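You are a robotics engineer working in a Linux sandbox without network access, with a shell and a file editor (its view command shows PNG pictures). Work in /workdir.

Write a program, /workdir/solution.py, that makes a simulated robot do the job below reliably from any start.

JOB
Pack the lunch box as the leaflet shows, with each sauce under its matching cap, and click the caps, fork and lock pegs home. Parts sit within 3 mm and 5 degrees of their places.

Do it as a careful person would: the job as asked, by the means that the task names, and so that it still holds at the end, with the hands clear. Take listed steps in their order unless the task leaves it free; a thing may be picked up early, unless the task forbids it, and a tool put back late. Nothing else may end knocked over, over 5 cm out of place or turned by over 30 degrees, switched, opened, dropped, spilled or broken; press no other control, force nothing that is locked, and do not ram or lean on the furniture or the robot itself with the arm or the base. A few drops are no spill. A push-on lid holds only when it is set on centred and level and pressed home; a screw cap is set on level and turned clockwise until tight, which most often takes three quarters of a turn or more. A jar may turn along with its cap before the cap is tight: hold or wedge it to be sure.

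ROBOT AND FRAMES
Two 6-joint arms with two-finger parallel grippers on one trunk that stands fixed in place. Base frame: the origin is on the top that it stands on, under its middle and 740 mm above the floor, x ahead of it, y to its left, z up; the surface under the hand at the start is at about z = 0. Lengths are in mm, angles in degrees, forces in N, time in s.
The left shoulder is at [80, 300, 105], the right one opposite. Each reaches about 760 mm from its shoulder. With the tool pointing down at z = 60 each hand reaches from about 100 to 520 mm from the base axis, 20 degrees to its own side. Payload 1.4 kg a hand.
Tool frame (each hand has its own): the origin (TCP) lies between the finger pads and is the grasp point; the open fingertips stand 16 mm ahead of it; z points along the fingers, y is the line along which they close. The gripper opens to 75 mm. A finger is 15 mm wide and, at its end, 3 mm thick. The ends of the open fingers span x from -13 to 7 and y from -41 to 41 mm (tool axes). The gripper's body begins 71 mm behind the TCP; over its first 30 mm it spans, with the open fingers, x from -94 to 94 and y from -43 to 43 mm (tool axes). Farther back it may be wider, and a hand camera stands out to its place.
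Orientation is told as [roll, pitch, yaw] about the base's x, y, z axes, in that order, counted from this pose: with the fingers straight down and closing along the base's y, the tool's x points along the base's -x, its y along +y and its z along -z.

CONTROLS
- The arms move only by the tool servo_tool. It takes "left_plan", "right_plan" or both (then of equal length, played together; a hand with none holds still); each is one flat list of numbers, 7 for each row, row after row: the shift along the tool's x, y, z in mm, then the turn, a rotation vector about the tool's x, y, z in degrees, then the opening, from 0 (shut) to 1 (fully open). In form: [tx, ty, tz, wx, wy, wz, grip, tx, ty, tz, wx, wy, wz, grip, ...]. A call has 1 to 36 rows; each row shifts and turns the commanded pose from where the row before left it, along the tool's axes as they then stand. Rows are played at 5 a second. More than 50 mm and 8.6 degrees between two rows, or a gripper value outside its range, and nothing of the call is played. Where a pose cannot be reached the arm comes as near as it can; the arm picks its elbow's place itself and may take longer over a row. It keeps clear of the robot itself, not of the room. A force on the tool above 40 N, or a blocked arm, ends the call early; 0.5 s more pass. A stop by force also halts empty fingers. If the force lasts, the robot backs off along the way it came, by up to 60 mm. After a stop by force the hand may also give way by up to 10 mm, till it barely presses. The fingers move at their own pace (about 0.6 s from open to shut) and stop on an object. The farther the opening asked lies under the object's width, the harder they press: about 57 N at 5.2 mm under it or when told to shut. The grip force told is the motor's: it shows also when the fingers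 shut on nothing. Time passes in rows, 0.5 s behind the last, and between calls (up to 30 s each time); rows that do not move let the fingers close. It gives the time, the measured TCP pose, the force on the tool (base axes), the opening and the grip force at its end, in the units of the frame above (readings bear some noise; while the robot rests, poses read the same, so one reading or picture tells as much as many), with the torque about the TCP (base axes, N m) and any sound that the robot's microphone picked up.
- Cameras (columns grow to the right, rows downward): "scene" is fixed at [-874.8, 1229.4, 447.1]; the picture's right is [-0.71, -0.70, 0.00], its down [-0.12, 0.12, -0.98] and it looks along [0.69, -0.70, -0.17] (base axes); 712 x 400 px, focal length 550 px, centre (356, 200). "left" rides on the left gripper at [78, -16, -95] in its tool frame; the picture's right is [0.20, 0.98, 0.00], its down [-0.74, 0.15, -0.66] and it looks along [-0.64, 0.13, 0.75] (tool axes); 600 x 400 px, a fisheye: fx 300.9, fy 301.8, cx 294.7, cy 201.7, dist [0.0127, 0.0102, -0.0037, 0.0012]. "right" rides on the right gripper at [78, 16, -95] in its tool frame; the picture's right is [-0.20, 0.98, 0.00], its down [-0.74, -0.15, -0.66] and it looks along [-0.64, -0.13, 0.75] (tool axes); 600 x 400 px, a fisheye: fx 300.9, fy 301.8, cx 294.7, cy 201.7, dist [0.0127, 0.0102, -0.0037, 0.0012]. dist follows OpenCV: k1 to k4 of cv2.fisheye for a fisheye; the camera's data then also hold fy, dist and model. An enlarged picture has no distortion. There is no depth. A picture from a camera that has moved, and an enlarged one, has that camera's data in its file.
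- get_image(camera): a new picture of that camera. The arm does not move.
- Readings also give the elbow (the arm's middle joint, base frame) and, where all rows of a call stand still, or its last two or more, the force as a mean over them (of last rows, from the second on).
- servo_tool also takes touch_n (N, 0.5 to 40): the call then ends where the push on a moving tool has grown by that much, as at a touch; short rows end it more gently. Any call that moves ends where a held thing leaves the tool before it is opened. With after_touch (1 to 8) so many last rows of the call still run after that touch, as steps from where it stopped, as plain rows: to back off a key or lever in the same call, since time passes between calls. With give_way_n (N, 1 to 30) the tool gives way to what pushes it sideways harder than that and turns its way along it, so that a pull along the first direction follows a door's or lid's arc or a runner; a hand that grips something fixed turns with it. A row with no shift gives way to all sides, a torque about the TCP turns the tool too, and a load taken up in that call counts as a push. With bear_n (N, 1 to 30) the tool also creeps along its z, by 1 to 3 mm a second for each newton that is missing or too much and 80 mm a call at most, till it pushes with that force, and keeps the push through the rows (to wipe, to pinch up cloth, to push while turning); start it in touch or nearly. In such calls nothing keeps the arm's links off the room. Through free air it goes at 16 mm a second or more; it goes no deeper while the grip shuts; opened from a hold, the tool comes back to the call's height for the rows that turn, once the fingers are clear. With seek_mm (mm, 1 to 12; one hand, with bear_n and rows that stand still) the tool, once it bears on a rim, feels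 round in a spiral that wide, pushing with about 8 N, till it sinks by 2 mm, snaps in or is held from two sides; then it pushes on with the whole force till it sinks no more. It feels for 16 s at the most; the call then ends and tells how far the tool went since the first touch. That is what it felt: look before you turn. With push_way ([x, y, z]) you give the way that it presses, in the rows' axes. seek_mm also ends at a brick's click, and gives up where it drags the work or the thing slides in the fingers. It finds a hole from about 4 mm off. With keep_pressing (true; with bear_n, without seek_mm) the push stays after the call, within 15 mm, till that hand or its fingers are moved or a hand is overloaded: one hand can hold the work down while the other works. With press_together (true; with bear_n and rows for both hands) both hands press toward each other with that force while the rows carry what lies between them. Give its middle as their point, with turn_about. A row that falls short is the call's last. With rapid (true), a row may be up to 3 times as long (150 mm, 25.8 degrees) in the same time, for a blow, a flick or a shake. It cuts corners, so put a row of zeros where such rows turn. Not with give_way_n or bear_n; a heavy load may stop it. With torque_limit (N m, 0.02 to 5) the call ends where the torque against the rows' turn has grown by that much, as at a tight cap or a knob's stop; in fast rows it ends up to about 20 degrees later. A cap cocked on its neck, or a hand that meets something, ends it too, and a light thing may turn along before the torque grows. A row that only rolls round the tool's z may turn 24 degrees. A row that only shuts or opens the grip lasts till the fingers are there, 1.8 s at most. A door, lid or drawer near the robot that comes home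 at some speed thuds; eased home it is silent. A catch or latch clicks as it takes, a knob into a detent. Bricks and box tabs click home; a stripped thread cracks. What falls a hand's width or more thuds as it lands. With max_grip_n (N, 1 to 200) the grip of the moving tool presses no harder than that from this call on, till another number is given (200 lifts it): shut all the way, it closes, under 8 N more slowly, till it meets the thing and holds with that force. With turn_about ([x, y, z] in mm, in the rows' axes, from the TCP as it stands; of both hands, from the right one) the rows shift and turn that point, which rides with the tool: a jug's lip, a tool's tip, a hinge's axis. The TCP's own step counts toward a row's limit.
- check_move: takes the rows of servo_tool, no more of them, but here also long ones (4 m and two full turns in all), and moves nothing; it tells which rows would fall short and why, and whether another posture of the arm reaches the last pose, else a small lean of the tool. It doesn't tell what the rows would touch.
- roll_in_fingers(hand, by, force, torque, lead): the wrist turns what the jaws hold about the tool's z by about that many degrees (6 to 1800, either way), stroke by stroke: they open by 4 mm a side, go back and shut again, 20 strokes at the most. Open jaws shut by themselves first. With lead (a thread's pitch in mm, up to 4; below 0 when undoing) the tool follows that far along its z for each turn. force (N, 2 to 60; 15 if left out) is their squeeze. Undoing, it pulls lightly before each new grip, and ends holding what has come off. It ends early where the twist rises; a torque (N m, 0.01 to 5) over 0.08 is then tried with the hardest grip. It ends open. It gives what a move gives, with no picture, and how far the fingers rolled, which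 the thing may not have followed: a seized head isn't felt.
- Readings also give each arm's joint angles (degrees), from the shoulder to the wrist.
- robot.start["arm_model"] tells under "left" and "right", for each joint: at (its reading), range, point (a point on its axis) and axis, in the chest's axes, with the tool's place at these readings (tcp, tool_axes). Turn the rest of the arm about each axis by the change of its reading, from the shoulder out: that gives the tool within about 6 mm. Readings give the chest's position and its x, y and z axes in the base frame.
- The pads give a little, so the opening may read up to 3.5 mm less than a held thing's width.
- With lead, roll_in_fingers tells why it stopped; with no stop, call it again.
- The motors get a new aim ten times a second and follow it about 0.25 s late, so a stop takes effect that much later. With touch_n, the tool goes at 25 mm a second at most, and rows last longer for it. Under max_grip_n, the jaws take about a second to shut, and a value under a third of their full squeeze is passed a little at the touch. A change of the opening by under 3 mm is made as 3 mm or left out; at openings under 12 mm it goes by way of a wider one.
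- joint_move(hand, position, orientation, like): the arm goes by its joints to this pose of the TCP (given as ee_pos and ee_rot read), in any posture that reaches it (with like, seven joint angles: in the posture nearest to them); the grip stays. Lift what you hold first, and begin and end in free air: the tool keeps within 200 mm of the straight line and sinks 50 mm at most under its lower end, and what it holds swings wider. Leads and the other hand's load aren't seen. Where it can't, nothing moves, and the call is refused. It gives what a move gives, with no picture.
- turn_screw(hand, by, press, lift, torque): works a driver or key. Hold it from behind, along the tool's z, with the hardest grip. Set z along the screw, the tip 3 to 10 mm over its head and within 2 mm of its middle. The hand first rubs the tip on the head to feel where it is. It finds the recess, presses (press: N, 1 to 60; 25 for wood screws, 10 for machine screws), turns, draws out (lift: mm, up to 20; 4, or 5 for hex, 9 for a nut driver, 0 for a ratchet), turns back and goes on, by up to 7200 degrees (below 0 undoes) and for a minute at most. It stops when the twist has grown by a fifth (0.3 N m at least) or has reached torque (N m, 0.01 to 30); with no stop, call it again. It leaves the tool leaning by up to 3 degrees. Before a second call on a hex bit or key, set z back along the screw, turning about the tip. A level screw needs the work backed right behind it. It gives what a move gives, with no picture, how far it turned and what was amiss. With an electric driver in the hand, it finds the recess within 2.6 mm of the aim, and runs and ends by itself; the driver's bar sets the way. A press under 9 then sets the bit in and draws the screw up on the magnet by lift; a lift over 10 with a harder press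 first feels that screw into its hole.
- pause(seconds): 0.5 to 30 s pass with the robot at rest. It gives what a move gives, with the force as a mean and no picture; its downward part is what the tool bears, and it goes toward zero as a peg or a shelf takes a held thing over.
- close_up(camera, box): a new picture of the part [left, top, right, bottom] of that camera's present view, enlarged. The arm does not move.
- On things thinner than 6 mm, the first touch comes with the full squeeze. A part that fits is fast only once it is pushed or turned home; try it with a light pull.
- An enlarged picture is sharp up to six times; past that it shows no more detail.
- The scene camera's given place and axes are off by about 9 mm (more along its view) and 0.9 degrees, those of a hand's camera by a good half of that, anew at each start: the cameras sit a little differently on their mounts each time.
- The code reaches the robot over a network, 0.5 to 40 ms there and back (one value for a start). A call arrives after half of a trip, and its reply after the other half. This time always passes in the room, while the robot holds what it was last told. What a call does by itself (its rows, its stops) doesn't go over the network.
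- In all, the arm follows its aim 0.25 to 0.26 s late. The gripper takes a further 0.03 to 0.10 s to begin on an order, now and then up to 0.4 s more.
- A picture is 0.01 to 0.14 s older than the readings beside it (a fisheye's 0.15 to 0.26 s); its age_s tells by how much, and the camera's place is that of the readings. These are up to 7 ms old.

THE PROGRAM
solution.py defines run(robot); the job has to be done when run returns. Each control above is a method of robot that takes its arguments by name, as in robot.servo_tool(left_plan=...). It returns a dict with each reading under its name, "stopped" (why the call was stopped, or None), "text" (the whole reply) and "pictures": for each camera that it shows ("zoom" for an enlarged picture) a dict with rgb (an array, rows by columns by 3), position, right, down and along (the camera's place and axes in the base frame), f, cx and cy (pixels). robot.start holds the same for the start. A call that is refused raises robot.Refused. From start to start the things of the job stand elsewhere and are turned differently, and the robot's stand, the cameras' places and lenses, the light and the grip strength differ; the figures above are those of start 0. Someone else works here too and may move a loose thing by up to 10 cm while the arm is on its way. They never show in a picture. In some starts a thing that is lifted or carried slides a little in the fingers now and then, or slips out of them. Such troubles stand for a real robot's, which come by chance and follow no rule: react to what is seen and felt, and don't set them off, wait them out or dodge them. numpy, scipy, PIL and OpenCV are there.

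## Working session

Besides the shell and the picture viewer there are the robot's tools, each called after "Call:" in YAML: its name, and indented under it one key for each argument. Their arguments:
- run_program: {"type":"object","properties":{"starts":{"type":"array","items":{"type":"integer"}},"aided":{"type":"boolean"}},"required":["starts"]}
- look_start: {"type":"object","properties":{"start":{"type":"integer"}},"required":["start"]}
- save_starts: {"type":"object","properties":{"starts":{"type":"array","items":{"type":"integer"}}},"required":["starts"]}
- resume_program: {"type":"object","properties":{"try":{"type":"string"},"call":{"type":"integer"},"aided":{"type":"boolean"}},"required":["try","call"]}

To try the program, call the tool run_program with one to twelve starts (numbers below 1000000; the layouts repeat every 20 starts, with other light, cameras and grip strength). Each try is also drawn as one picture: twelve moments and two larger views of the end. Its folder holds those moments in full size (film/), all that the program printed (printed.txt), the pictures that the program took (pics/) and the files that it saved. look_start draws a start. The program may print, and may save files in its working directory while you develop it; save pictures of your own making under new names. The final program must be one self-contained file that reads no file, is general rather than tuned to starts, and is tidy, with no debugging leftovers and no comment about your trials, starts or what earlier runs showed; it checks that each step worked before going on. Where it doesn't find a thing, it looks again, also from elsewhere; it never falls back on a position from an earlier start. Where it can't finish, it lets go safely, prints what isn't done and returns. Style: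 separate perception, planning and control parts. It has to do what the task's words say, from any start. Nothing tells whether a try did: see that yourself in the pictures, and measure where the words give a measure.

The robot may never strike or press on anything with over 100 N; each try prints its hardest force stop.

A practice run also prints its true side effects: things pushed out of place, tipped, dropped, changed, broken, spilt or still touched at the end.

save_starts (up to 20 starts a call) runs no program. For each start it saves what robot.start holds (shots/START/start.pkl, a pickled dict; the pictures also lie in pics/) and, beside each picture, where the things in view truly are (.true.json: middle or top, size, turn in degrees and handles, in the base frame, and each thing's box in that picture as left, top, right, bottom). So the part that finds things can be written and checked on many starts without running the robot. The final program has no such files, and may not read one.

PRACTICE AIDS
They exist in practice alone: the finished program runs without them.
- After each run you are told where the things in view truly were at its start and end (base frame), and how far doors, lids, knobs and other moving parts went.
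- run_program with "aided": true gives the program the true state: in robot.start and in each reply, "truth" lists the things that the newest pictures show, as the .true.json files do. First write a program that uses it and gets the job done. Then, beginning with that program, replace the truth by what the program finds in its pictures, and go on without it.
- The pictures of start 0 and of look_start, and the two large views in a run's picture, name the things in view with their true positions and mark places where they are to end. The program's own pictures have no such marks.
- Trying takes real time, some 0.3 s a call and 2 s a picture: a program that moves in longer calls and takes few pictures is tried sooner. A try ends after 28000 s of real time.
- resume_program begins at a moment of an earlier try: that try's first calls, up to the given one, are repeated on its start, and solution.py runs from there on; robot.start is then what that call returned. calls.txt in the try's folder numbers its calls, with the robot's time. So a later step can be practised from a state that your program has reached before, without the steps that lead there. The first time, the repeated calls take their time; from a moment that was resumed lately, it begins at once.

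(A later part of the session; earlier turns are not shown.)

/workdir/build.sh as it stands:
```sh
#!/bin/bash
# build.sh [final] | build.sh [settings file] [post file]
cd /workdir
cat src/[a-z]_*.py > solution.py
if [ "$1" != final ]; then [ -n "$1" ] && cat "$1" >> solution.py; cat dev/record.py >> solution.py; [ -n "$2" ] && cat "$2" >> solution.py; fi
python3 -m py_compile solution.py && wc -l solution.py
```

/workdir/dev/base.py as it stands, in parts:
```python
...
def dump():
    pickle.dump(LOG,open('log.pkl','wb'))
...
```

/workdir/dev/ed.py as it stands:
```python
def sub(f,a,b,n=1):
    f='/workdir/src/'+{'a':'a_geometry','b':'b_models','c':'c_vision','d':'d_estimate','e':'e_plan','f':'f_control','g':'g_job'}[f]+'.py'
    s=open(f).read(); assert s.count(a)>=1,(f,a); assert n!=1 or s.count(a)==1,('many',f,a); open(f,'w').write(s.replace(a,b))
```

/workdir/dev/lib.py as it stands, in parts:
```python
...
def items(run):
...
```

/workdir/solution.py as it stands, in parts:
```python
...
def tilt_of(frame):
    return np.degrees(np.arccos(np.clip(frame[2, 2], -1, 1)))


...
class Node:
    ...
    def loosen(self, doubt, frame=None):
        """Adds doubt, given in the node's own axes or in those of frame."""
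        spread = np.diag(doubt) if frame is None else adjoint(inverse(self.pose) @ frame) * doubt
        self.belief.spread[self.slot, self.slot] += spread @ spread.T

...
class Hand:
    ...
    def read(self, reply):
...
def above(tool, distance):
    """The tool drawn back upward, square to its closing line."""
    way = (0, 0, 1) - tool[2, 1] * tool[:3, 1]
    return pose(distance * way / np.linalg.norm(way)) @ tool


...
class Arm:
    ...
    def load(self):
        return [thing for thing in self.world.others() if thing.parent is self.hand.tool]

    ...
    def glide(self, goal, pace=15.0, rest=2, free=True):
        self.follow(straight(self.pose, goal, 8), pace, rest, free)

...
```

```bash
cd /workdir; cat > /tmp/e.py <<'E'
import sys; sys.path.insert(0,'/workdir/dev')
from ed import sub
sub('g','''GRIPPED = (''','''LEANING = (0.7, 0.7, 0, 5, 5, 0)  # doubt about a part that is seen to lean in its holder
GRIPPED = (''')
sub('g','''            arm.opening = opening
            arm.glide(above(thing.pose @ hold, 24), 10, 3)
''','''            if thing.kind.holder and not thing.handled and tilt_of(thing.pose) > 3.5:
                thing.loosen(LEANING)
            arm.opening = opening
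            arm.glide(above(thing.pose @ hold, 24), 10, 3)
''')
E
python3 /tmp/e.py; awk 'length>120' src/*.py; cat > /tmp/t.py <<'E'
import sys; sys.path.insert(0,'/workdir/dev')
from v import *
import re
T={}
for d in sorted(glob.glob('/workdir/runs/062*')+glob.glob('/workdir/runs/056*')):
    L,N=pickle.load(open(d+'/log.pkl','rb'));t=open(d+'/trace.txt').read()
    for m in re.finditer(r'(lock peg|shaker|fork|\w+ divider)@(\d+) (left|right)',t):
        ks=[k for i,a,k in N if a==('sight',m[1]) and int(m[2])-14<i<int(m[2]) and not k['held']]
        if ks: T.setdefault(m[1],[]).append(tilt_of(ks[-1]['camera']@ks[-1]['frame']))
for n,v in T.items(): print(n,len(v),np.sort(v)[-6:].round(1))
E
OMP_NUM_THREADS=1 python3 /tmp/t.py; python3 -m pyflakes solution.py 2>/dev/null | head; ./build.sh final; python3 -c "
import ast,re
s=open('/workdir/solution.py').read();t=ast.parse(s)
names=[n.name for n in ast.walk(t) if isinstance(n,(ast.FunctionDef,ast.ClassDef))]+[x.id for n in t.body if isinstance(n,ast.Assign) for tt in n.targets for x in ast.walk(tt) if isinstance(x,ast.Name)]
print('used once:',[n for n in set(names) if len(re.findall(r'\b'+n+r'\b',s))<2])
import solution"; grep -nE "open\(|pickle|truth|print\(" solution.py; sed -n 1,26p solution.py
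```

```text
long divider 25 [0.2 0.2 0.2 0.3 1.1 2.5]
short divider 24 [0.4 0.5 0.5 0.6 0.7 0.8]
shaker 23 [0.8 0.8 0.9 1.  1.  1.2]
fork 25 [0.1 0.1 0.1 0.2 2.7 3.6]
lock peg 47 [1.2 1.2 1.2 1.2 1.8 2.2]
2550 solution.py
used once: ['run', '__post_init__']
1966:        print(f"Trying again: {trouble}")
2547:        print(f"The lunch box is packed, but no click came from: {silent}." if silent else "The lunch box is packed.")
2549:        print(f"Stopped: {reason}. Not done: {', '.join(step.kind.name for step in packer.todo) or 'the whole job'}.")
"""Packs the lunch box as its leaflet shows.

Lengths are in mm, angles in degrees and forces in N. A pose is a 4 x 4 matrix.
The file has five parts: geometry and models, perception, planning, control, and the job.
"""
import itertools
from contextlib import suppress
from dataclasses import dataclass, replace
from functools import lru_cache

import cv2
import numpy as np
from scipy.linalg import block_diag
from scipy.spatial import ConvexHull
from scipy.spatial.transform import Rotation


class Trouble(Exception):
    """Something did not go as planned."""


class Stuck(Exception):
    """The job cannot go on."""


# ======================================================================================
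```

```bash
cd /workdir; rm -rf src_v12; cp -r src src_v12; cp solution.py final_v12.py; md5sum solution.py
```

```text
d452edbfa7cfc8d2f4f1c4ed7ae02ce5  solution.py
```

Call:
run_program:
  starts: [112,113,114,115,116,117,118,119,120,121,122,123]
  aided: false

```text
start 112: the program ran to its end; ended at 1131 s after 680 calls; force stops 0; side effects: none; picture: runs/066_start112/film.png
truly, at the start (base frame, mm): lunch box middle [323.0, -85.0, 33.0], turned -91.0 degrees; ice pack middle [416.0, 285.0, 12.0], turned -90.0 degrees; rolled lettuce wrap middle [346.0, 284.0, 20.0], turned -90.0 degrees; long divider middle [286.0, 272.0, 30.0], turned -90.0 degrees; short divider middle [287.0, 137.0, 30.0], turned -90.0 degrees; ketchup pot middle [231.0, 267.0, 26.0], turned -90.0 degrees; mustard pot middle [232.0, 197.0, 26.0], turned -90.0 degrees; mayo pot middle [231.0, 337.0, 27.0], turned -90.0 degrees; lunch box lid middle [326.0, -331.0, 20.0], turned -77.0 degrees; red pot cap middle [300.0, -486.0, 10.0], turned -77.0 degrees; yellow pot cap middle [432.0, -456.0, 10.0], turned -77.0 degrees; white pot cap middle [366.0, -471.0, 10.0], turned -77.0 degrees; lunch fork middle [203.0, -350.0, 17.0], turned -77.0 degrees; lock peg middle [417.0, 138.0, 19.0], turned -90.0 degrees; lock peg middle [352.0, 138.0, 19.0], turned -90.0 degrees; first lunch tray middle [325.0, 232.0, 9.0], turned -90.0 degrees
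truly, at the end (base frame, mm): lunch box middle [215.0, -61.0, 33.0], turned 150.0 degrees; lunch box lid middle [215.0, -61.0, 76.0], turned 150.0 degrees; lunch fork middle [229.0, -21.0, 81.0], turned 150.0 degrees; lock peg middle [259.0, 15.0, 71.0], turned -30.0 degrees; lock peg middle [170.0, -137.0, 71.0], turned 179.0 degrees; second lunch tray middle [315.0, -373.0, 7.0], turned -77.0 degrees; first lunch tray middle [325.0, 232.0, 10.0], turned -90.0 degrees; green napkin middle [271.0, 507.0, 17.0], its own corners [[352.0, 569.0, 1.0], [296.0, 468.0, 1.0], [279.0, 361.0, 0.0], [160.0, 589.0, 1.0]], 40% lying open; lunch box leaflet middle [608.0, -58.0, 133.0], turned -89.0 degrees
The lunch box is packed.

start 113: the program ran to its end; ended at 1098 s after 671 calls; force stops 0; side effects: none; picture: runs/066_start113/film.png
truly, at the start (base frame, mm): lunch box middle [276.0, 10.0, 33.0], turned 92.0 degrees; ice pack middle [423.0, 370.0, 12.0], turned -93.0 degrees; rolled lettuce wrap middle [354.0, 374.0, 20.0], turned -93.0 degrees; long divider middle [293.0, 365.0, 30.0], turned -93.0 degrees; short divider middle [286.0, 230.0, 30.0], turned -93.0 degrees; ketchup pot middle [238.0, 363.0, 26.0], turned -93.0 degrees; mustard pot middle [234.0, 293.0, 26.0], turned -93.0 degrees; mayo pot middle [241.0, 433.0, 27.0], turned -93.0 degrees; mini shaker middle [229.0, 223.0, 29.0], turned -93.0 degrees; lunch box lid middle [344.0, -240.0, 20.0], turned -85.0 degrees; red pot cap middle [296.0, -390.0, 10.0], turned -85.0 degrees; yellow pot cap middle [432.0, -378.0, 10.0], turned -85.0 degrees; white pot cap middle [364.0, -384.0, 10.0], turned -85.0 degrees; lunch fork middle [220.0, -242.0, 17.0], turned -85.0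 degrees; lock peg middle [416.0, 224.0, 19.0], turned -93.0 degrees; lock peg middle [351.0, 227.0, 19.0], turned -93.0 degrees
truly, at the end (base frame, mm): lunch box middle [213.0, -2.0, 33.0], turned 45.0 degrees; lunch box lid middle [212.0, -2.0, 76.0], turned 45.0 degrees; lunch fork middle [248.0, -25.0, 81.0], turned 46.0 degrees; lock peg middle [275.0, -64.0, 71.0], turned 163.0 degrees; lock peg middle [150.0, 60.0, 71.0], turned 162.0 degrees; second lunch tray middle [328.0, -280.0, 7.0], turned -85.0 degrees; first lunch tray middle [329.0, 323.0, 9.0], turned -93.0 degrees; green napkin middle [271.0, 607.0, 17.0], its own corners [[352.0, 669.0, 1.0], [296.0, 568.0, 1.0], [278.0, 461.0, 0.0], [160.0, 689.0, 1.0]], 40% lying open; lunch box leaflet middle [595.0, 47.0, 133.0], turned -87.0 degrees
Trying again: the yellow cap does not go in
The lunch box is packed.

start 114: the program ran to its end; ended at 1178 s after 726 calls; force stops 0; side effects: none; picture: runs/066_start114/film.png
truly, at the start (base frame, mm): lunch box middle [281.0, 25.0, 33.0], turned 157.0 degrees; ice pack middle [417.0, 387.0, 12.0], turned -90.0 degrees; rolled lettuce wrap middle [347.0, 387.0, 20.0], turned -90.0 degrees; long divider middle [287.0, 375.0, 31.0], turned -90.0 degrees; short divider middle [287.0, 240.0, 30.0], turned -90.0 degrees; ketchup pot middle [232.0, 370.0, 26.0], turned -90.0 degrees; mustard pot middle [232.0, 300.0, 26.0], turned -90.0 degrees; mayo pot middle [232.0, 440.0, 27.0], turned -90.0 degrees; mini shaker middle [230.0, 230.0, 29.0], turned -90.0 degrees; lunch box lid middle [342.0, -238.0, 20.0], turned -92.0 degrees; red pot cap middle [276.0, -381.0, 10.0], turned -92.0 degrees; yellow pot cap middle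 [412.0, -386.0, 10.0], turned -92.0 degrees; white pot cap middle [344.0, -383.0, 10.0], turned -92.0 degrees; lunch fork middle [218.0, -225.0, 17.0], turned -92.0 degrees; lock peg middle [417.0, 240.0, 19.0], turned -90.0 degrees; lock peg middle [352.0, 240.0, 19.0], turned -90.0 degrees
truly, at the end (base frame, mm): lunch box middle [222.0, -7.0, 33.0], turned 165.0 degrees; lunch box lid middle [222.0, -8.0, 76.0], turned 165.0 degrees; lunch fork middle [225.0, 35.0, 81.0], turned 165.0 degrees; lock peg middle [245.0, 78.0, 71.0], turned -121.0 degrees; lock peg middle [198.0, -92.0, 71.0], turned -46.0 degrees; first lunch tray middle [325.0, 335.0, 10.0], turned -90.0 degrees; second lunch tray middle [321.0, -275.0, 7.0], turned -92.0 degrees; green napkin middle [271.0, 607.0, 17.0], its own corners [[352.0, 669.0, 1.0], [296.0, 568.0, 1.0], [279.0, 461.0, 0.0], [160.0, 689.0, 1.0]], 40% lying open; lunch box leaflet middle [573.0, 101.0, 133.0], turned -88.0 degrees
Trying again: the box is not where it was
The lunch box is packed.

start 115: the program ran to its end; ended at 1168 s after 714 calls; force stops 0; side effects: none; picture: runs/066_start115/film.png
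truly, at the start (base frame, mm): lunch box middle [318.0, 39.0, 33.0], turned -73.0 degrees; ice pack middle [417.0, 387.0, 12.0], turned -90.0 degrees; rolled lettuce wrap middle [347.0, 387.0, 20.0], turned -90.0 degrees; long divider middle [287.0, 375.0, 31.0], turned -90.0 degrees; short divider middle [287.0, 240.0, 30.0], turned -90.0 degrees; ketchup pot middle [232.0, 370.0, 26.0], turned -90.0 degrees; mustard pot middle [232.0, 300.0, 26.0], turned -90.0 degrees; mayo pot middle [232.0, 440.0, 27.0], turned -90.0 degrees; mini shaker middle [230.0, 230.0, 29.0], turned -90.0 degrees; lunch box lid middle [345.0, -212.0, 20.0], turned -91.0 degrees; red pot cap middle [281.0, -355.0, 10.0], turned -91.0 degrees; yellow pot cap middle [417.0, -359.0, 10.0], turned -91.0 degrees; white pot cap middle [349.0, -357.0, 10.0], turned -91.0 degrees; lunch fork middle [221.0, -200.0, 17.0], turned -91.0 degrees; lock peg middle [417.0, 240.0, 19.0], turned -90.0 degrees; lock peg middle [352.0, 240.0, 19.0], turned -90.0 degrees
truly, at the end (base frame, mm): lunch box middle [220.0, 19.0, 33.0], turned 180.0 degrees; lunch box lid middle [220.0, 18.0, 76.0], turned -180.0 degrees; lunch fork middle [212.0, 60.0, 81.0], turned -180.0 degrees; lock peg middle [220.0, 107.0, 71.0], turned -75.0 degrees; lock peg middle [220.0, -69.0, 71.0], turned 150.0 degrees; first lunch tray middle [325.0, 335.0, 9.0], turned -90.0 degrees; second lunch tray middle [324.0, -249.0, 7.0], turned -91.0 degrees; green napkin middle [271.0, 607.0, 17.0], its own corners [[352.0, 669.0, 1.0], [296.0, 568.0, 1.0], [279.0, 461.0, 0.0], [160.0, 689.0, 1.0]], 40% lying open
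The lunch box is packed.

start 116: the program ran to its end; ended at 1128 s after 723 calls; force stops 0; side effects: none; picture: runs/066_start116/film.png
truly, at the start (base frame, mm): lunch box middle [271.0, 33.0, 33.0], turned 165.0 degrees; ice pack middle [410.0, 384.0, 12.0], turned -88.0 degrees; rolled lettuce wrap middle [341.0, 380.0, 20.0], turned -88.0 degrees; long divider middle [281.0, 366.0, 30.0], turned -88.0 degrees; short divider middle [287.0, 231.0, 30.0], turned -88.0 degrees; ketchup pot middle [226.0, 359.0, 26.0], turned -88.0 degrees; mustard pot middle [229.0, 289.0, 26.0], turned -88.0 degrees; mayo pot middle [223.0, 428.0, 27.0], turned -88.0 degrees; mini shaker middle [230.0, 219.0, 29.0], turned -88.0 degrees; lunch box lid middle [339.0, -239.0, 20.0], turned -100.0 degrees; red pot cap middle [253.0, -371.0, 10.0], turned -100.0 degrees; yellow pot cap middle [387.0, -395.0, 10.0], turned -100.0 degrees; white pot cap middle [320.0, -383.0, 10.0], turned -100.0 degrees; lunch fork middle [218.0, -208.0, 17.0], turned -100.0 degrees; lock peg middle [417.0, 237.0, 19.0], turned -88.0 degrees; lock peg middle [352.0, 234.0, 19.0], turned -88.0 degrees
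truly, at the end (base frame, mm): lunch box middle [208.0, 2.0, 33.0], turned 165.0 degrees; lunch box lid middle [209.0, 2.0, 76.0], turned 165.0 degrees; lunch fork middle [212.0, 45.0, 81.0], turned 165.0 degrees; lock peg middle [185.0, -83.0, 71.0], turned 121.0 degrees; lock peg middle [232.0, 87.0, 71.0], turned 137.0 degrees; second lunch tray middle [312.0, -273.0, 7.0], turned -100.0 degrees; first lunch tray middle [321.0, 328.0, 10.0], turned -88.0 degrees; green napkin middle [271.0, 607.0, 17.0], its own corners [[352.0, 669.0, 1.0], [296.0, 568.0, 1.0], [278.0, 461.0, 0.0], [160.0, 689.0, 1.0]], 40% lying open; lunch box leaflet middle [586.0, 70.0, 133.0], turned -92.0 degrees
The lunch box is packed.

start 117: the program ran to its end; ended at 1149 s after 715 calls; force stops 0; side effects: none; picture: runs/066_start117/film.png
truly, at the start (base frame, mm): lunch box middle [258.0, -79.0, 33.0], turned 90.0 degrees; ice pack middle [417.0, 287.0, 12.0], turned -90.0 degrees; rolled lettuce wrap middle [347.0, 287.0, 20.0], turned -90.0 degrees; long divider middle [287.0, 275.0, 31.0], turned -90.0 degrees; short divider middle [287.0, 140.0, 30.0], turned -90.0 degrees; ketchup pot middle [232.0, 270.0, 26.0], turned -90.0 degrees; mustard pot middle [232.0, 200.0, 26.0], turned -90.0 degrees; mayo pot middle [232.0, 340.0, 27.0], turned -90.0 degrees; mini shaker middle [230.0, 130.0, 29.0], turned -90.0 degrees; lunch box lid middle [359.0, -326.0, 20.0], turned -86.0 degrees; red pot cap middle [309.0, -475.0, 10.0], turned -86.0 degrees; yellow pot cap middle [445.0, -465.0, 10.0], turned -86.0 degrees; white pot cap middle [377.0, -470.0, 10.0], turned -86.0 degrees; lunch fork middle [235.0, -326.0, 17.0], turned -86.0 degrees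; lock peg middle [417.0, 140.0, 19.0], turned -90.0 degrees; lock peg middle [352.0, 140.0, 19.0], turned -90.0 degrees
truly, at the end (base frame, mm): lunch box middle [213.0, -83.0, 33.0], turned 134.0 degrees; lunch box lid middle [214.0, -83.0, 76.0], turned 134.0 degrees; lunch fork middle [238.0, -48.0, 81.0], turned 134.0 degrees; lock peg middle [277.0, -22.0, 71.0], turned -106.0 degrees; lock peg middle [150.0, -145.0, 71.0], turned -166.0 degrees; first lunch tray middle [325.0, 235.0, 9.0], turned -90.0 degrees; second lunch tray middle [342.0, -365.0, 7.0], turned -86.0 degrees; green napkin middle [271.0, 508.0, 17.0], its own corners [[352.0, 569.0, 1.0], [296.0, 468.0, 1.0], [279.0, 361.0, 0.0], [160.0, 589.0, 1.0]], 40% lying open
The lunch box is packed.

start 118: the program ran to its end; ended at 1116 s after 687 calls; force stops 0; side effects: none; picture: runs/066_start118/film.png
truly, at the start (base frame, mm): lunch box middle [325.0, 97.0, 33.0], turned 9.0 degrees; ice pack middle [417.0, 437.0, 12.0], turned -90.0 degrees; rolled lettuce wrap middle [347.0, 437.0, 20.0], turned -90.0 degrees; long divider middle [287.0, 425.0, 31.0], turned -90.0 degrees; short divider middle [287.0, 290.0, 30.0], turned -90.0 degrees; ketchup pot middle [232.0, 420.0, 26.0], turned -90.0 degrees; mustard pot middle [232.0, 350.0, 26.0], turned -90.0 degrees; mayo pot middle [232.0, 490.0, 27.0], turned -90.0 degrees; mini shaker middle [230.0, 280.0, 29.0], turned -90.0 degrees; lunch box lid middle [333.0, -169.0, 20.0], turned -74.0 degrees; red pot cap middle [315.0, -326.0, 10.0], turned -74.0 degrees; yellow pot cap middle [446.0, -288.0, 10.0], turned -74.0 degrees; white pot cap middle [380.0, -307.0, 10.0], turned -74.0 degrees; lunch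 fork middle [212.0, -195.0, 17.0], turned -74.0 degrees; lock peg middle [417.0, 290.0, 19.0], turned -90.0 degrees; lock peg middle [352.0, 290.0, 19.0], turned -90.0 degrees
truly, at the end (base frame, mm): lunch box middle [201.0, 37.0, 33.0], turned 44.0 degrees; lunch box lid middle [200.0, 36.0, 76.0], turned 44.0 degrees; lunch fork middle [235.0, 12.0, 81.0], turned 44.0 degrees; lock peg middle [140.0, 100.0, 71.0], turned -91.0 degrees; lock peg middle [262.0, -26.0, 71.0], turned 119.0 degrees; first lunch tray middle [325.0, 385.0, 10.0], turned -90.0 degrees; second lunch tray middle [325.0, -211.0, 7.0], turned -74.0 degrees; green napkin middle [271.0, 657.0, 17.0], its own corners [[352.0, 719.0, 1.0], [296.0, 618.0, 1.0], [279.0, 511.0, 0.0], [160.0, 739.0, 1.0]], 40% lying open; lunch box leaflet middle [607.0, 99.0, 133.0], turned -89.0 degrees
Trying again: the ice pack is not where it was
The lunch box is packed.

start 119: the program ran to its end; ended at 1432 s after 803 calls; force stops 0; side effects: none; picture: runs/066_start119/film.png
truly, at the start (base frame, mm): lunch box middle [282.0, -96.0, 33.0], turned -90.0 degrees; ice pack middle [362.0, 277.0, 12.0], turned -86.0 degrees; rolled lettuce wrap middle [292.0, 273.0, 20.0], turned -86.0 degrees; long divider middle [233.0, 257.0, 30.0], turned -86.0 degrees; short divider middle [241.0, 123.0, 30.0], turned -86.0 degrees; ketchup pot middle [178.0, 249.0, 26.0], turned -86.0 degrees; mustard pot middle [183.0, 179.0, 26.0], turned -86.0 degrees; mayo pot middle [174.0, 318.0, 26.0], turned -86.0 degrees; mini shaker middle [185.0, 109.0, 29.0], turned -86.0 degrees; lunch box lid middle [317.0, -327.0, 20.0], turned -94.0 degrees; red pot cap middle [246.0, -467.0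, 10.0], turned -94.0 degrees; yellow pot cap middle [381.0, -477.0, 10.0], turned -94.0 degrees; white pot cap middle [313.0, -472.0, 10.0], turned -94.0 degrees; lunch fork middle [194.0, -309.0, 17.0], turned -94.0 degrees; lock peg middle [371.0, 131.0, 19.0], turned -86.0 degrees; lock peg middle [306.0, 127.0, 19.0], turned -86.0 degrees
truly, at the end (base frame, mm): lunch box middle [213.0, -60.0, 33.0], turned -180.0 degrees; lunch box lid middle [212.0, -60.0, 76.0], turned -180.0 degrees; lunch fork middle [204.0, -18.0, 81.0], turned -180.0 degrees; lock peg middle [212.0, 28.0, 71.0], turned -161.0 degrees; lock peg middle [213.0, -148.0, 71.0], turned -129.0 degrees; second lunch tray middle [294.0, -363.0, 7.0], turned -94.0 degrees; first lunch tray middle [273.0, 220.0, 9.0], turned -86.0 degrees; green napkin middle [221.0, 507.0, 17.0], its own corners [[302.0, 569.0, 1.0], [246.0, 468.0, 1.0], [229.0, 361.0, 0.0], [110.0, 589.0, 1.0]], 40% lying open; lunch box leaflet middle [573.0, 0.0, 133.0], turned -90.0 degrees
The lunch box is packed.

start 120: the program ran to its end; ended at 1150 s after 728 calls; force stops 0; side effects: none; picture: runs/066_start120/film.png
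truly, at the start (base frame, mm): lunch box middle [342.0, 25.0, 33.0], turned 97.0 degrees; ice pack middle [410.0, 371.0, 12.0], turned -88.0 degrees; rolled lettuce wrap middle [340.0, 368.0, 20.0], turned -88.0 degrees; long divider middle [281.0, 354.0, 30.0], turned -88.0 degrees; short divider middle [285.0, 219.0, 30.0], turned -88.0 degrees; ketchup pot middle [226.0, 347.0, 26.0], turned -88.0 degrees; mustard pot middle [228.0, 277.0, 26.0], turned -88.0 degrees; mayo pot middle [223.0, 417.0, 26.0], turned -88.0 degrees; mini shaker middle [229.0, 207.0, 29.0], turned -88.0 degrees; lunch box lid middle [359.0, -229.0, 20.0], turned -92.0 degrees; red pot cap middle [294.0, -372.0, 10.0], turned -92.0 degrees; yellow pot cap middle [430.0, -376.0, 10.0], turned -92.0 degrees; white pot cap middle [362.0, -374.0, 10.0], turned -92.0 degrees; lunch fork middle [236.0, -216.0, 17.0], turned -92.0 degrees; lock peg middle [415.0, 224.0, 19.0], turned -88.0 degrees; lock peg middle [350.0, 221.0, 19.0], turned -88.0 degrees
truly, at the end (base frame, mm): lunch box middle [219.0, 6.0, 33.0], turned 165.0 degrees; lunch box lid middle [219.0, 6.0, 76.0], turned 165.0 degrees; lunch fork middle [221.0, 48.0, 81.0], turned 165.0 degrees; lock peg middle [241.0, 91.0, 71.0], turned 154.0 degrees; lock peg middle [196.0, -79.0, 71.0], turned -149.0 degrees; first lunch tray middle [320.0, 315.0, 9.0], turned -88.0 degrees; second lunch tray middle [338.0, -266.0, 7.0], turned -92.0 degrees; green napkin middle [271.0, 607.0, 17.0], its own corners [[352.0, 669.0, 1.0], [296.0, 568.0, 1.0], [278.0, 461.0, 1.0], [160.0, 689.0, 1.0]], 40% lying open; lunch box leaflet middle [605.0, 53.0, 133.0], turned -89.0 degrees
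The lunch box is packed.

start 121: the program ran to its end; ended at 1227 s after 741 calls; force stops 0; side effects: none; picture: runs/066_start121/film.png
truly, at the start (base frame, mm): lunch box middle [381.0, 51.0, 33.0], turned -82.0 degrees; ice pack middle [417.0, 387.0, 12.0], turned -90.0 degrees; rolled lettuce wrap middle [347.0, 387.0, 20.0], turned -90.0 degrees; long divider middle [287.0, 375.0, 31.0], turned -90.0 degrees; short divider middle [287.0, 240.0, 30.0], turned -90.0 degrees; ketchup pot middle [232.0, 370.0, 26.0], turned -90.0 degrees; mustard pot middle [232.0, 300.0, 26.0], turned -90.0 degrees; mayo pot middle [232.0, 440.0, 27.0], turned -90.0 degrees; mini shaker middle [230.0, 230.0, 29.0], turned -90.0 degrees; lunch box lid middle [354.0, -250.0, 20.0], turned -96.0 degrees; red pot cap middle [278.0, -388.0, 10.0], turned -96.0 degrees; yellow pot cap middle [413.0, -402.0, 10.0], turned -96.0 degrees; white pot cap middle [345.0, -395.0, 10.0], turned -96.0 degrees; lunch fork middle [231.0, -228.0, 17.0], turned -96.0 degrees; lock peg middle [417.0, 240.0, 19.0], turned -90.0 degrees; lock peg middle [352.0, 240.0, 19.0], turned -90.0 degrees
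truly, at the end (base frame, mm): lunch box middle [245.0, -2.0, 33.0], turned 180.0 degrees; lunch box lid middle [245.0, -2.0, 76.0], turned 180.0 degrees; lunch fork middle [238.0, 40.0, 81.0], turned 180.0 degrees; lock peg middle [246.0, 86.0, 71.0], turned -105.0 degrees; lock peg middle [244.0, -90.0, 71.0], turned -164.0 degrees; first lunch tray middle [325.0, 335.0, 9.0], turned -90.0 degrees; second lunch tray middle [330.0, -286.0, 7.0], turned -96.0 degrees; green napkin middle [271.0, 607.0, 17.0], its own corners [[352.0, 669.0, 1.0], [296.0, 568.0, 1.0], [279.0, 461.0, 0.0], [160.0, 689.0, 1.0]], 40% lying open; lunch box leaflet middle [605.0, 45.0, 133.0], turned -90.0 degrees
Trying again: the mustard pot does not go in
The lunch box is packed.

start 122: the program ran to its end; ended at 1203 s after 740 calls; force stops 0; side effects: none; picture: runs/066_start122/film.png
truly, at the start (base frame, mm): lunch box middle [336.0, 5.0, 33.0], turned -4.0 degrees; ice pack middle [414.0, 372.0, 12.0], turned -89.0 degrees; rolled lettuce wrap middle [344.0, 371.0, 20.0], turned -89.0 degrees; long divider middle [284.0, 358.0, 30.0], turned -89.0 degrees; short divider middle [286.0, 224.0, 30.0], turned -89.0 degrees; ketchup pot middle [229.0, 353.0, 26.0], turned -89.0 degrees; mustard pot middle [230.0, 283.0, 26.0], turned -89.0 degrees; mayo pot middle [228.0, 423.0, 26.0], turned -89.0 degrees; mini shaker middle [229.0, 213.0, 29.0], turned -89.0 degrees; lunch box lid middle [326.0, -248.0, 20.0], turned -76.0 degrees; red pot cap middle [300.0, -403.0, 10.0], turned -76.0 degrees; yellow pot cap middle [433.0, -371.0, 10.0], turned -76.0 degrees; white pot cap middle [367.0, -387.0, 10.0], turned -76.0 degrees; lunch fork middle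 [203.0, -268.0, 17.0], turned -76.0 degrees; lock peg middle [416.0, 225.0, 19.0], turned -89.0 degrees; lock peg middle [351.0, 224.0, 19.0], turned -89.0 degrees
truly, at the end (base frame, mm): lunch box middle [213.0, -24.0, 33.0], turned 44.0 degrees; lunch box lid middle [213.0, -24.0, 76.0], turned 43.0 degrees; lunch fork middle [247.0, -49.0, 81.0], turned 44.0 degrees; lock peg middle [274.0, -87.0, 71.0], turned 150.0 degrees; first lunch tray middle [323.0, 319.0, 9.0], turned -89.0 degrees; second lunch tray middle [315.0, -290.0, 7.0], turned -76.0 degrees; green napkin middle [271.0, 607.0, 17.0], its own corners [[352.0, 669.0, 1.0], [296.0, 568.0, 1.0], [278.0, 461.0, 0.0], [160.0, 689.0, 1.0]], 40% lying open; lunch box leaflet middle [592.0, 82.0, 133.0], turned -89.0 degrees
Trying again: the lid is not in the fingers
The lunch box is packed.

start 123: the program ran to its end; ended at 1268 s after 735 calls; force stops 0; side effects: none; picture: runs/066_start123/film.png
truly, at the start (base frame, mm): lunch box middle [302.0, -72.0, 33.0], turned -100.0 degrees; ice pack middle [372.0, 279.0, 12.0], turned -89.0 degrees; rolled lettuce wrap middle [302.0, 278.0, 20.0], turned -89.0 degrees; long divider middle [242.0, 264.0, 30.0], turned -89.0 degrees; short divider middle [245.0, 129.0, 30.0], turned -89.0 degrees; ketchup pot middle [187.0, 258.0, 26.0], turned -89.0 degrees; mustard pot middle [189.0, 188.0, 26.0], turned -89.0 degrees; mayo pot middle [185.0, 328.0, 26.0], turned -89.0 degrees; lunch box lid middle [290.0, -325.0, 20.0], turned -81.0 degrees; red pot cap middle [252.0, -477.0, 10.0], turned -81.0 degrees; yellow pot cap middle [387.0, -456.0, 10.0], turned -81.0 degrees; white pot cap middle [320.0, -467.0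, 10.0], turned -81.0 degrees; lunch fork middle [167.0, -335.0, 17.0], turned -81.0 degrees; lock peg middle [375.0, 132.0, 19.0], turned -89.0 degrees; lock peg middle [310.0, 131.0, 19.0], turned -89.0 degrees; first lunch tray middle [281.0, 225.0, 9.0], turned -89.0 degrees
truly, at the end (base frame, mm): lunch box middle [198.0, -61.0, 33.0], turned 150.0 degrees; lunch box lid middle [198.0, -60.0, 76.0], turned 150.0 degrees; lunch fork middle [212.0, -20.0, 81.0], turned 151.0 degrees; lock peg middle [242.0, 16.0, 71.0], turned -14.0 degrees; lock peg middle [155.0, -137.0, 71.0], turned -29.0 degrees; second lunch tray middle [277.0, -365.0, 7.0], turned -81.0 degrees; first lunch tray middle [281.0, 225.0, 9.0], turned -89.0 degrees; green napkin middle [221.0, 507.0, 17.0], its own corners [[302.0, 569.0, 1.0], [246.0, 468.0, 1.0], [228.0, 361.0, 0.0], [110.0, 589.0, 1.0]], 40% lying open; lunch box leaflet middle [563.0, -43.0, 133.0], turned -87.0 degrees
Trying again: the mustard pot does not go in
The lunch box is packed.
```

```bash
cd /workdir; cat > /tmp/s.py <<'E'
import glob,os,itertools,json,numpy as np,cv2
from PIL import Image
A,B=[],[]
for d in sorted(glob.glob('/workdir/runs/066_*')):
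    fs=sorted([f for f in glob.glob(d+'/pics/*.png') if not os.path.basename(f).startswith('000')],key=lambda f:int(os.path.basename(f).split('_')[0]))
    G=[(k,list(g)) for k,g in itertools.groupby(fs,key=lambda f:f.split('_')[-1][:-4])]
    print(d[-3:],[(k[0],len(g)) for k,g in G])
    json.dump(G,open(f'/tmp/G{d[-3:]}.json','w'))
E
python3 /tmp/s.py; ls runs/066_start122 runs/066_start122/film
```

```text
112 [('l', 3), ('r', 3), ('l', 4), ('r', 7), ('l', 4), ('r', 3), ('l', 41), ('r', 26), ('l', 14), ('r', 14), ('l', 13)]
113 [('l', 3), ('r', 3), ('l', 3), ('r', 6), ('l', 47), ('r', 29), ('l', 12), ('r', 15), ('l', 14)]
114 [('l', 3), ('r', 3), ('l', 3), ('r', 5), ('l', 14), ('r', 3), ('l', 38), ('r', 26), ('l', 14), ('r', 13), ('l', 17)]
115 [('l', 3), ('r', 3), ('l', 3), ('r', 6), ('l', 55), ('r', 26), ('l', 12), ('r', 13), ('l', 15)]
116 [('l', 3), ('r', 3), ('l', 3), ('r', 5), ('l', 47), ('r', 25), ('l', 13), ('r', 14), ('l', 15)]
117 [('l', 3), ('r', 3), ('l', 3), ('r', 7), ('l', 4), ('r', 3), ('l', 43), ('r', 28), ('l', 12), ('r', 15), ('l', 14)]
118 [('l', 3), ('r', 3), ('l', 3), ('r', 6), ('l', 3), ('r', 3), ('l', 43), ('r', 20), ('l', 16), ('r', 14), ('l', 16)]
119 [('l', 3), ('r', 3), ('l', 4), ('r', 6), ('l', 10), ('r', 3), ('l', 40), ('r', 3), ('l', 11), ('r', 22), ('l', 13), ('r', 20), ('l', 15)]
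120 [('l', 3), ('r', 3), ('l', 3), ('r', 6), ('l', 3), ('r', 3), ('l', 39), ('r', 28), ('l', 15), ('r', 14), ('l', 16)]
121 [('l', 3), ('r', 3), ('l', 3), ('r', 5), ('l', 54), ('r', 26), ('l', 13), ('r', 15), ('l', 17)]
122 [('l', 3), ('r', 3), ('l', 3), ('r', 10), ('l', 4), ('r', 3), ('l', 41), ('r', 25), ('l', 13), ('r', 20), ('l', 18)]
123 [('l', 3), ('r', 3), ('l', 3), ('r', 6), ('l', 8), ('r', 3), ('l', 44), ('r', 21), ('l', 12), ('r', 22), ('l', 15)]
runs/066_start122:
calls.txt
film
film.png
pics
printed.txt
solution.py

runs/066_start122/film:
00_0s.png
01_47s.png
02_85s.png
03_153s.png
04_221s.png
05_279s.png
06_390s.png
07_482s.png
08_676s.png
09_934s.png
10_1036s.png
11_1203s.png
```

View /workdir/runs/066_start122/film.png

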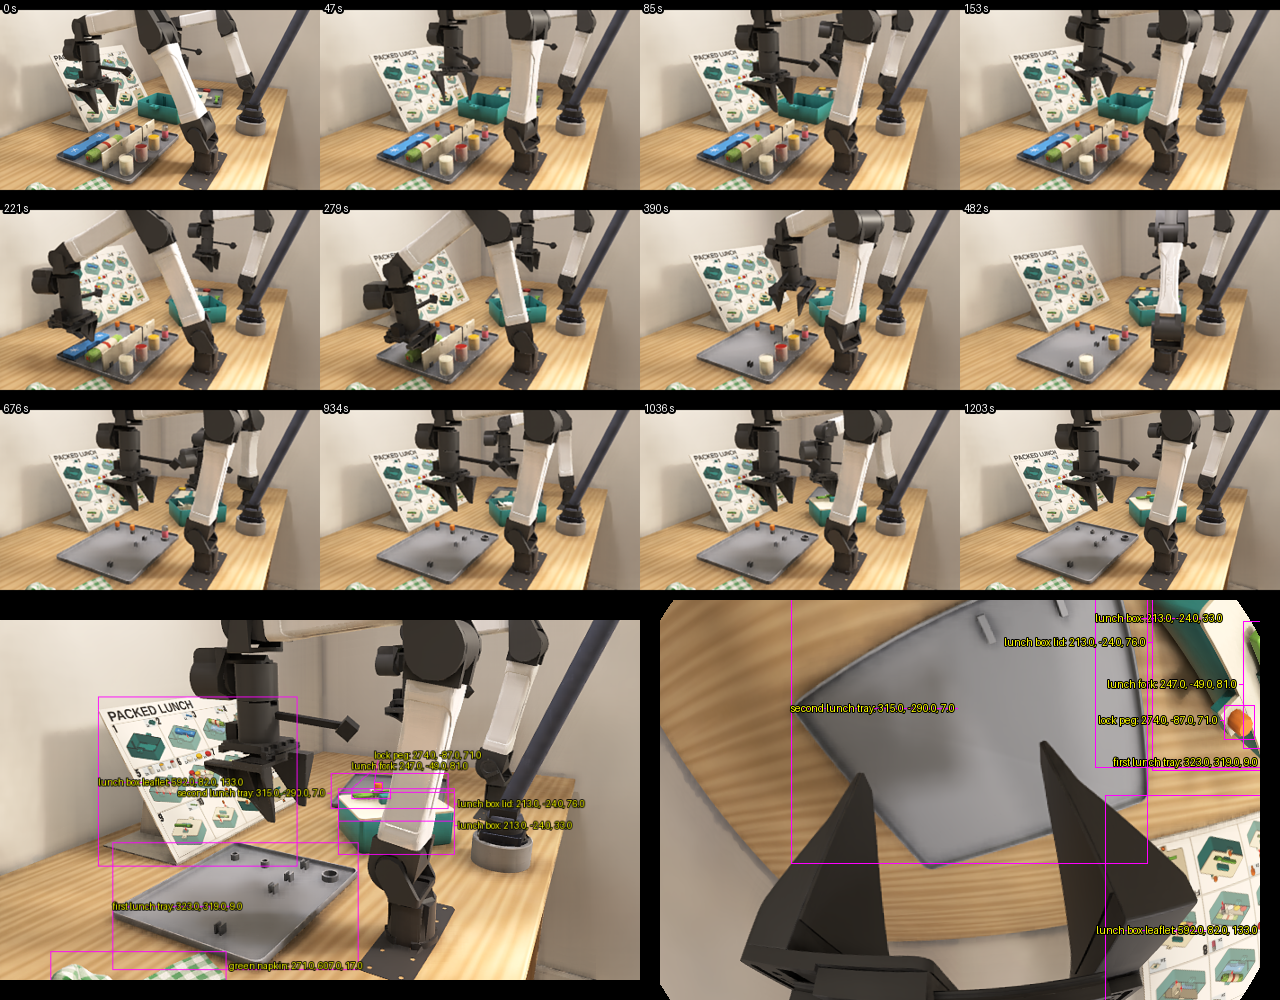

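```bash
cd /workdir && md5sum solution.py final_v12.py && ls /tmp/G1*.json && python3 -c "
import json
for s in range(112,124):
    g=json.load(open(f'/tmp/G{s}.json'))
    print(s,[(c,len(f)) for c,f in g], g[-1][1][-1])
"
```

```text
d452edbfa7cfc8d2f4f1c4ed7ae02ce5  solution.py
d452edbfa7cfc8d2f4f1c4ed7ae02ce5  final_v12.py
/tmp/G112.json
/tmp/G113.json
/tmp/G114.json
/tmp/G115.json
/tmp/G116.json
/tmp/G117.json
/tmp/G118.json
/tmp/G119.json
/tmp/G120.json
/tmp/G121.json
/tmp/G122.json
/tmp/G123.json
112 [('left', 3), ('right', 3), ('left', 4), ('right', 7), ('left', 4), ('right', 3), ('left', 41), ('right', 26), ('left', 14), ('right', 14), ('left', 13)] /workdir/runs/066_start112/pics/730_left.png
113 [('left', 3), ('right', 3), ('left', 3), ('right', 6), ('left', 47), ('right', 29), ('left', 12), ('right', 15), ('left', 14)] /workdir/runs/066_start113/pics/722_left.png
114 [('left', 3), ('right', 3), ('left', 3), ('right', 5), ('left', 14), ('right', 3), ('left', 38), ('right', 26), ('left', 14), ('right', 13), ('left', 17)] /workdir/runs/066_start114/pics/779_left.png
115 [('left', 3), ('right', 3), ('left', 3), ('right', 6), ('left', 55), ('right', 26), ('left', 12), ('right', 13), ('left', 15)] /workdir/runs/066_start115/pics/764_left.png
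116 [('left', 3), ('right', 3), ('left', 3), ('right', 5), ('left', 47), ('right', 25), ('left', 13), ('right', 14), ('left', 15)] /workdir/runs/066_start116/pics/773_left.png
117 [('left', 3), ('right', 3), ('left', 3), ('right', 7), ('left', 4), ('right', 3), ('left', 43), ('right', 28), ('left', 12), ('right', 15), ('left', 14)] /workdir/runs/066_start117/pics/766_left.png
118 [('left', 3), ('right', 3), ('left', 3), ('right', 6), ('left', 3), ('right', 3), ('left', 43), ('right', 20), ('left', 16), ('right', 14), ('left', 16)] /workdir/runs/066_start118/pics/739_left.png
119 [('left', 3), ('right', 3), ('left', 4), ('right', 6), ('left', 10), ('right', 3), ('left', 40), ('right', 3), ('left', 11), ('right', 22), ('left', 13), ('right', 20), ('left', 15)] /workdir/runs/066_start119/pics/856_left.png
120 [('left', 3), ('right', 3), ('left', 3), ('right', 6), ('left', 3), ('right', 3), ('left', 39), ('right', 28), ('left', 15), ('right', 14), ('left', 16)] /workdir/runs/066_start120/pics/780_left.png
121 [('left', 3), ('right', 3), ('left', 3), ('right', 5), ('left', 54), ('right', 26), ('left', 13), ('right', 15), ('left', 17)] /workdir/runs/066_start121/pics/794_left.png
122 [('left', 3), ('right', 3), ('left', 3), ('right', 10), ('left', 4), ('right', 3), ('left', 41), ('right', 25), ('left', 13), ('right', 20), ('left', 18)] /workdir/runs/066_start122/pics/791_left.png
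123 [('left', 3), ('right', 3), ('left', 3), ('right', 6), ('left', 8), ('right', 3), ('left', 44), ('right', 21), ('left', 12), ('right', 22), ('left', 15)] /workdir/runs/066_start123/pics/787_left.png
```

```bash
cd /workdir && cat > /tmp/sheets066.py <<'EOF'
import json
from PIL import Image, ImageDraw
def sheet(items,out,cols=3,size=(600,400)):
    rows=(len(items)+cols-1)//cols
    S=Image.new('RGB',(cols*size[0],rows*size[1]))
    for i,(lab,f) in enumerate(items):
        im=Image.open(f).convert('RGB').resize(size)
        d=ImageDraw.Draw(im); d.rectangle([0,0,150,14],fill='black'); d.text((2,1),lab,fill='yellow')
        S.paste(im,((i%cols)*size[0],(i//cols)*size[1]))
    S.save(out)
G={s:json.load(open(f'/tmp/G{s}.json')) for s in range(112,124)}
for k,ss in enumerate([range(112,118),range(118,124)]):
    items=[]
    for s in ss:
        g=G[s]
        items.append((f'{s} pots '+g[-5][1][-1].split('/')[-1],g[-5][1][-1]))
        items.append((f'{s} full '+g[-3][1][-1].split('/')[-1],g[-3][1][-1]))
    sheet(items,f'/tmp/chk{k}.png',cols=4,size=(480,320))
sheet([(f'{s} end',G[s][-1][1][-1]) for s in range(112,124)],'/tmp/chk_end.png',cols=4,size=(480,320))
EOF
python3 /tmp/sheets066.py
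```

```text
(no output)
```

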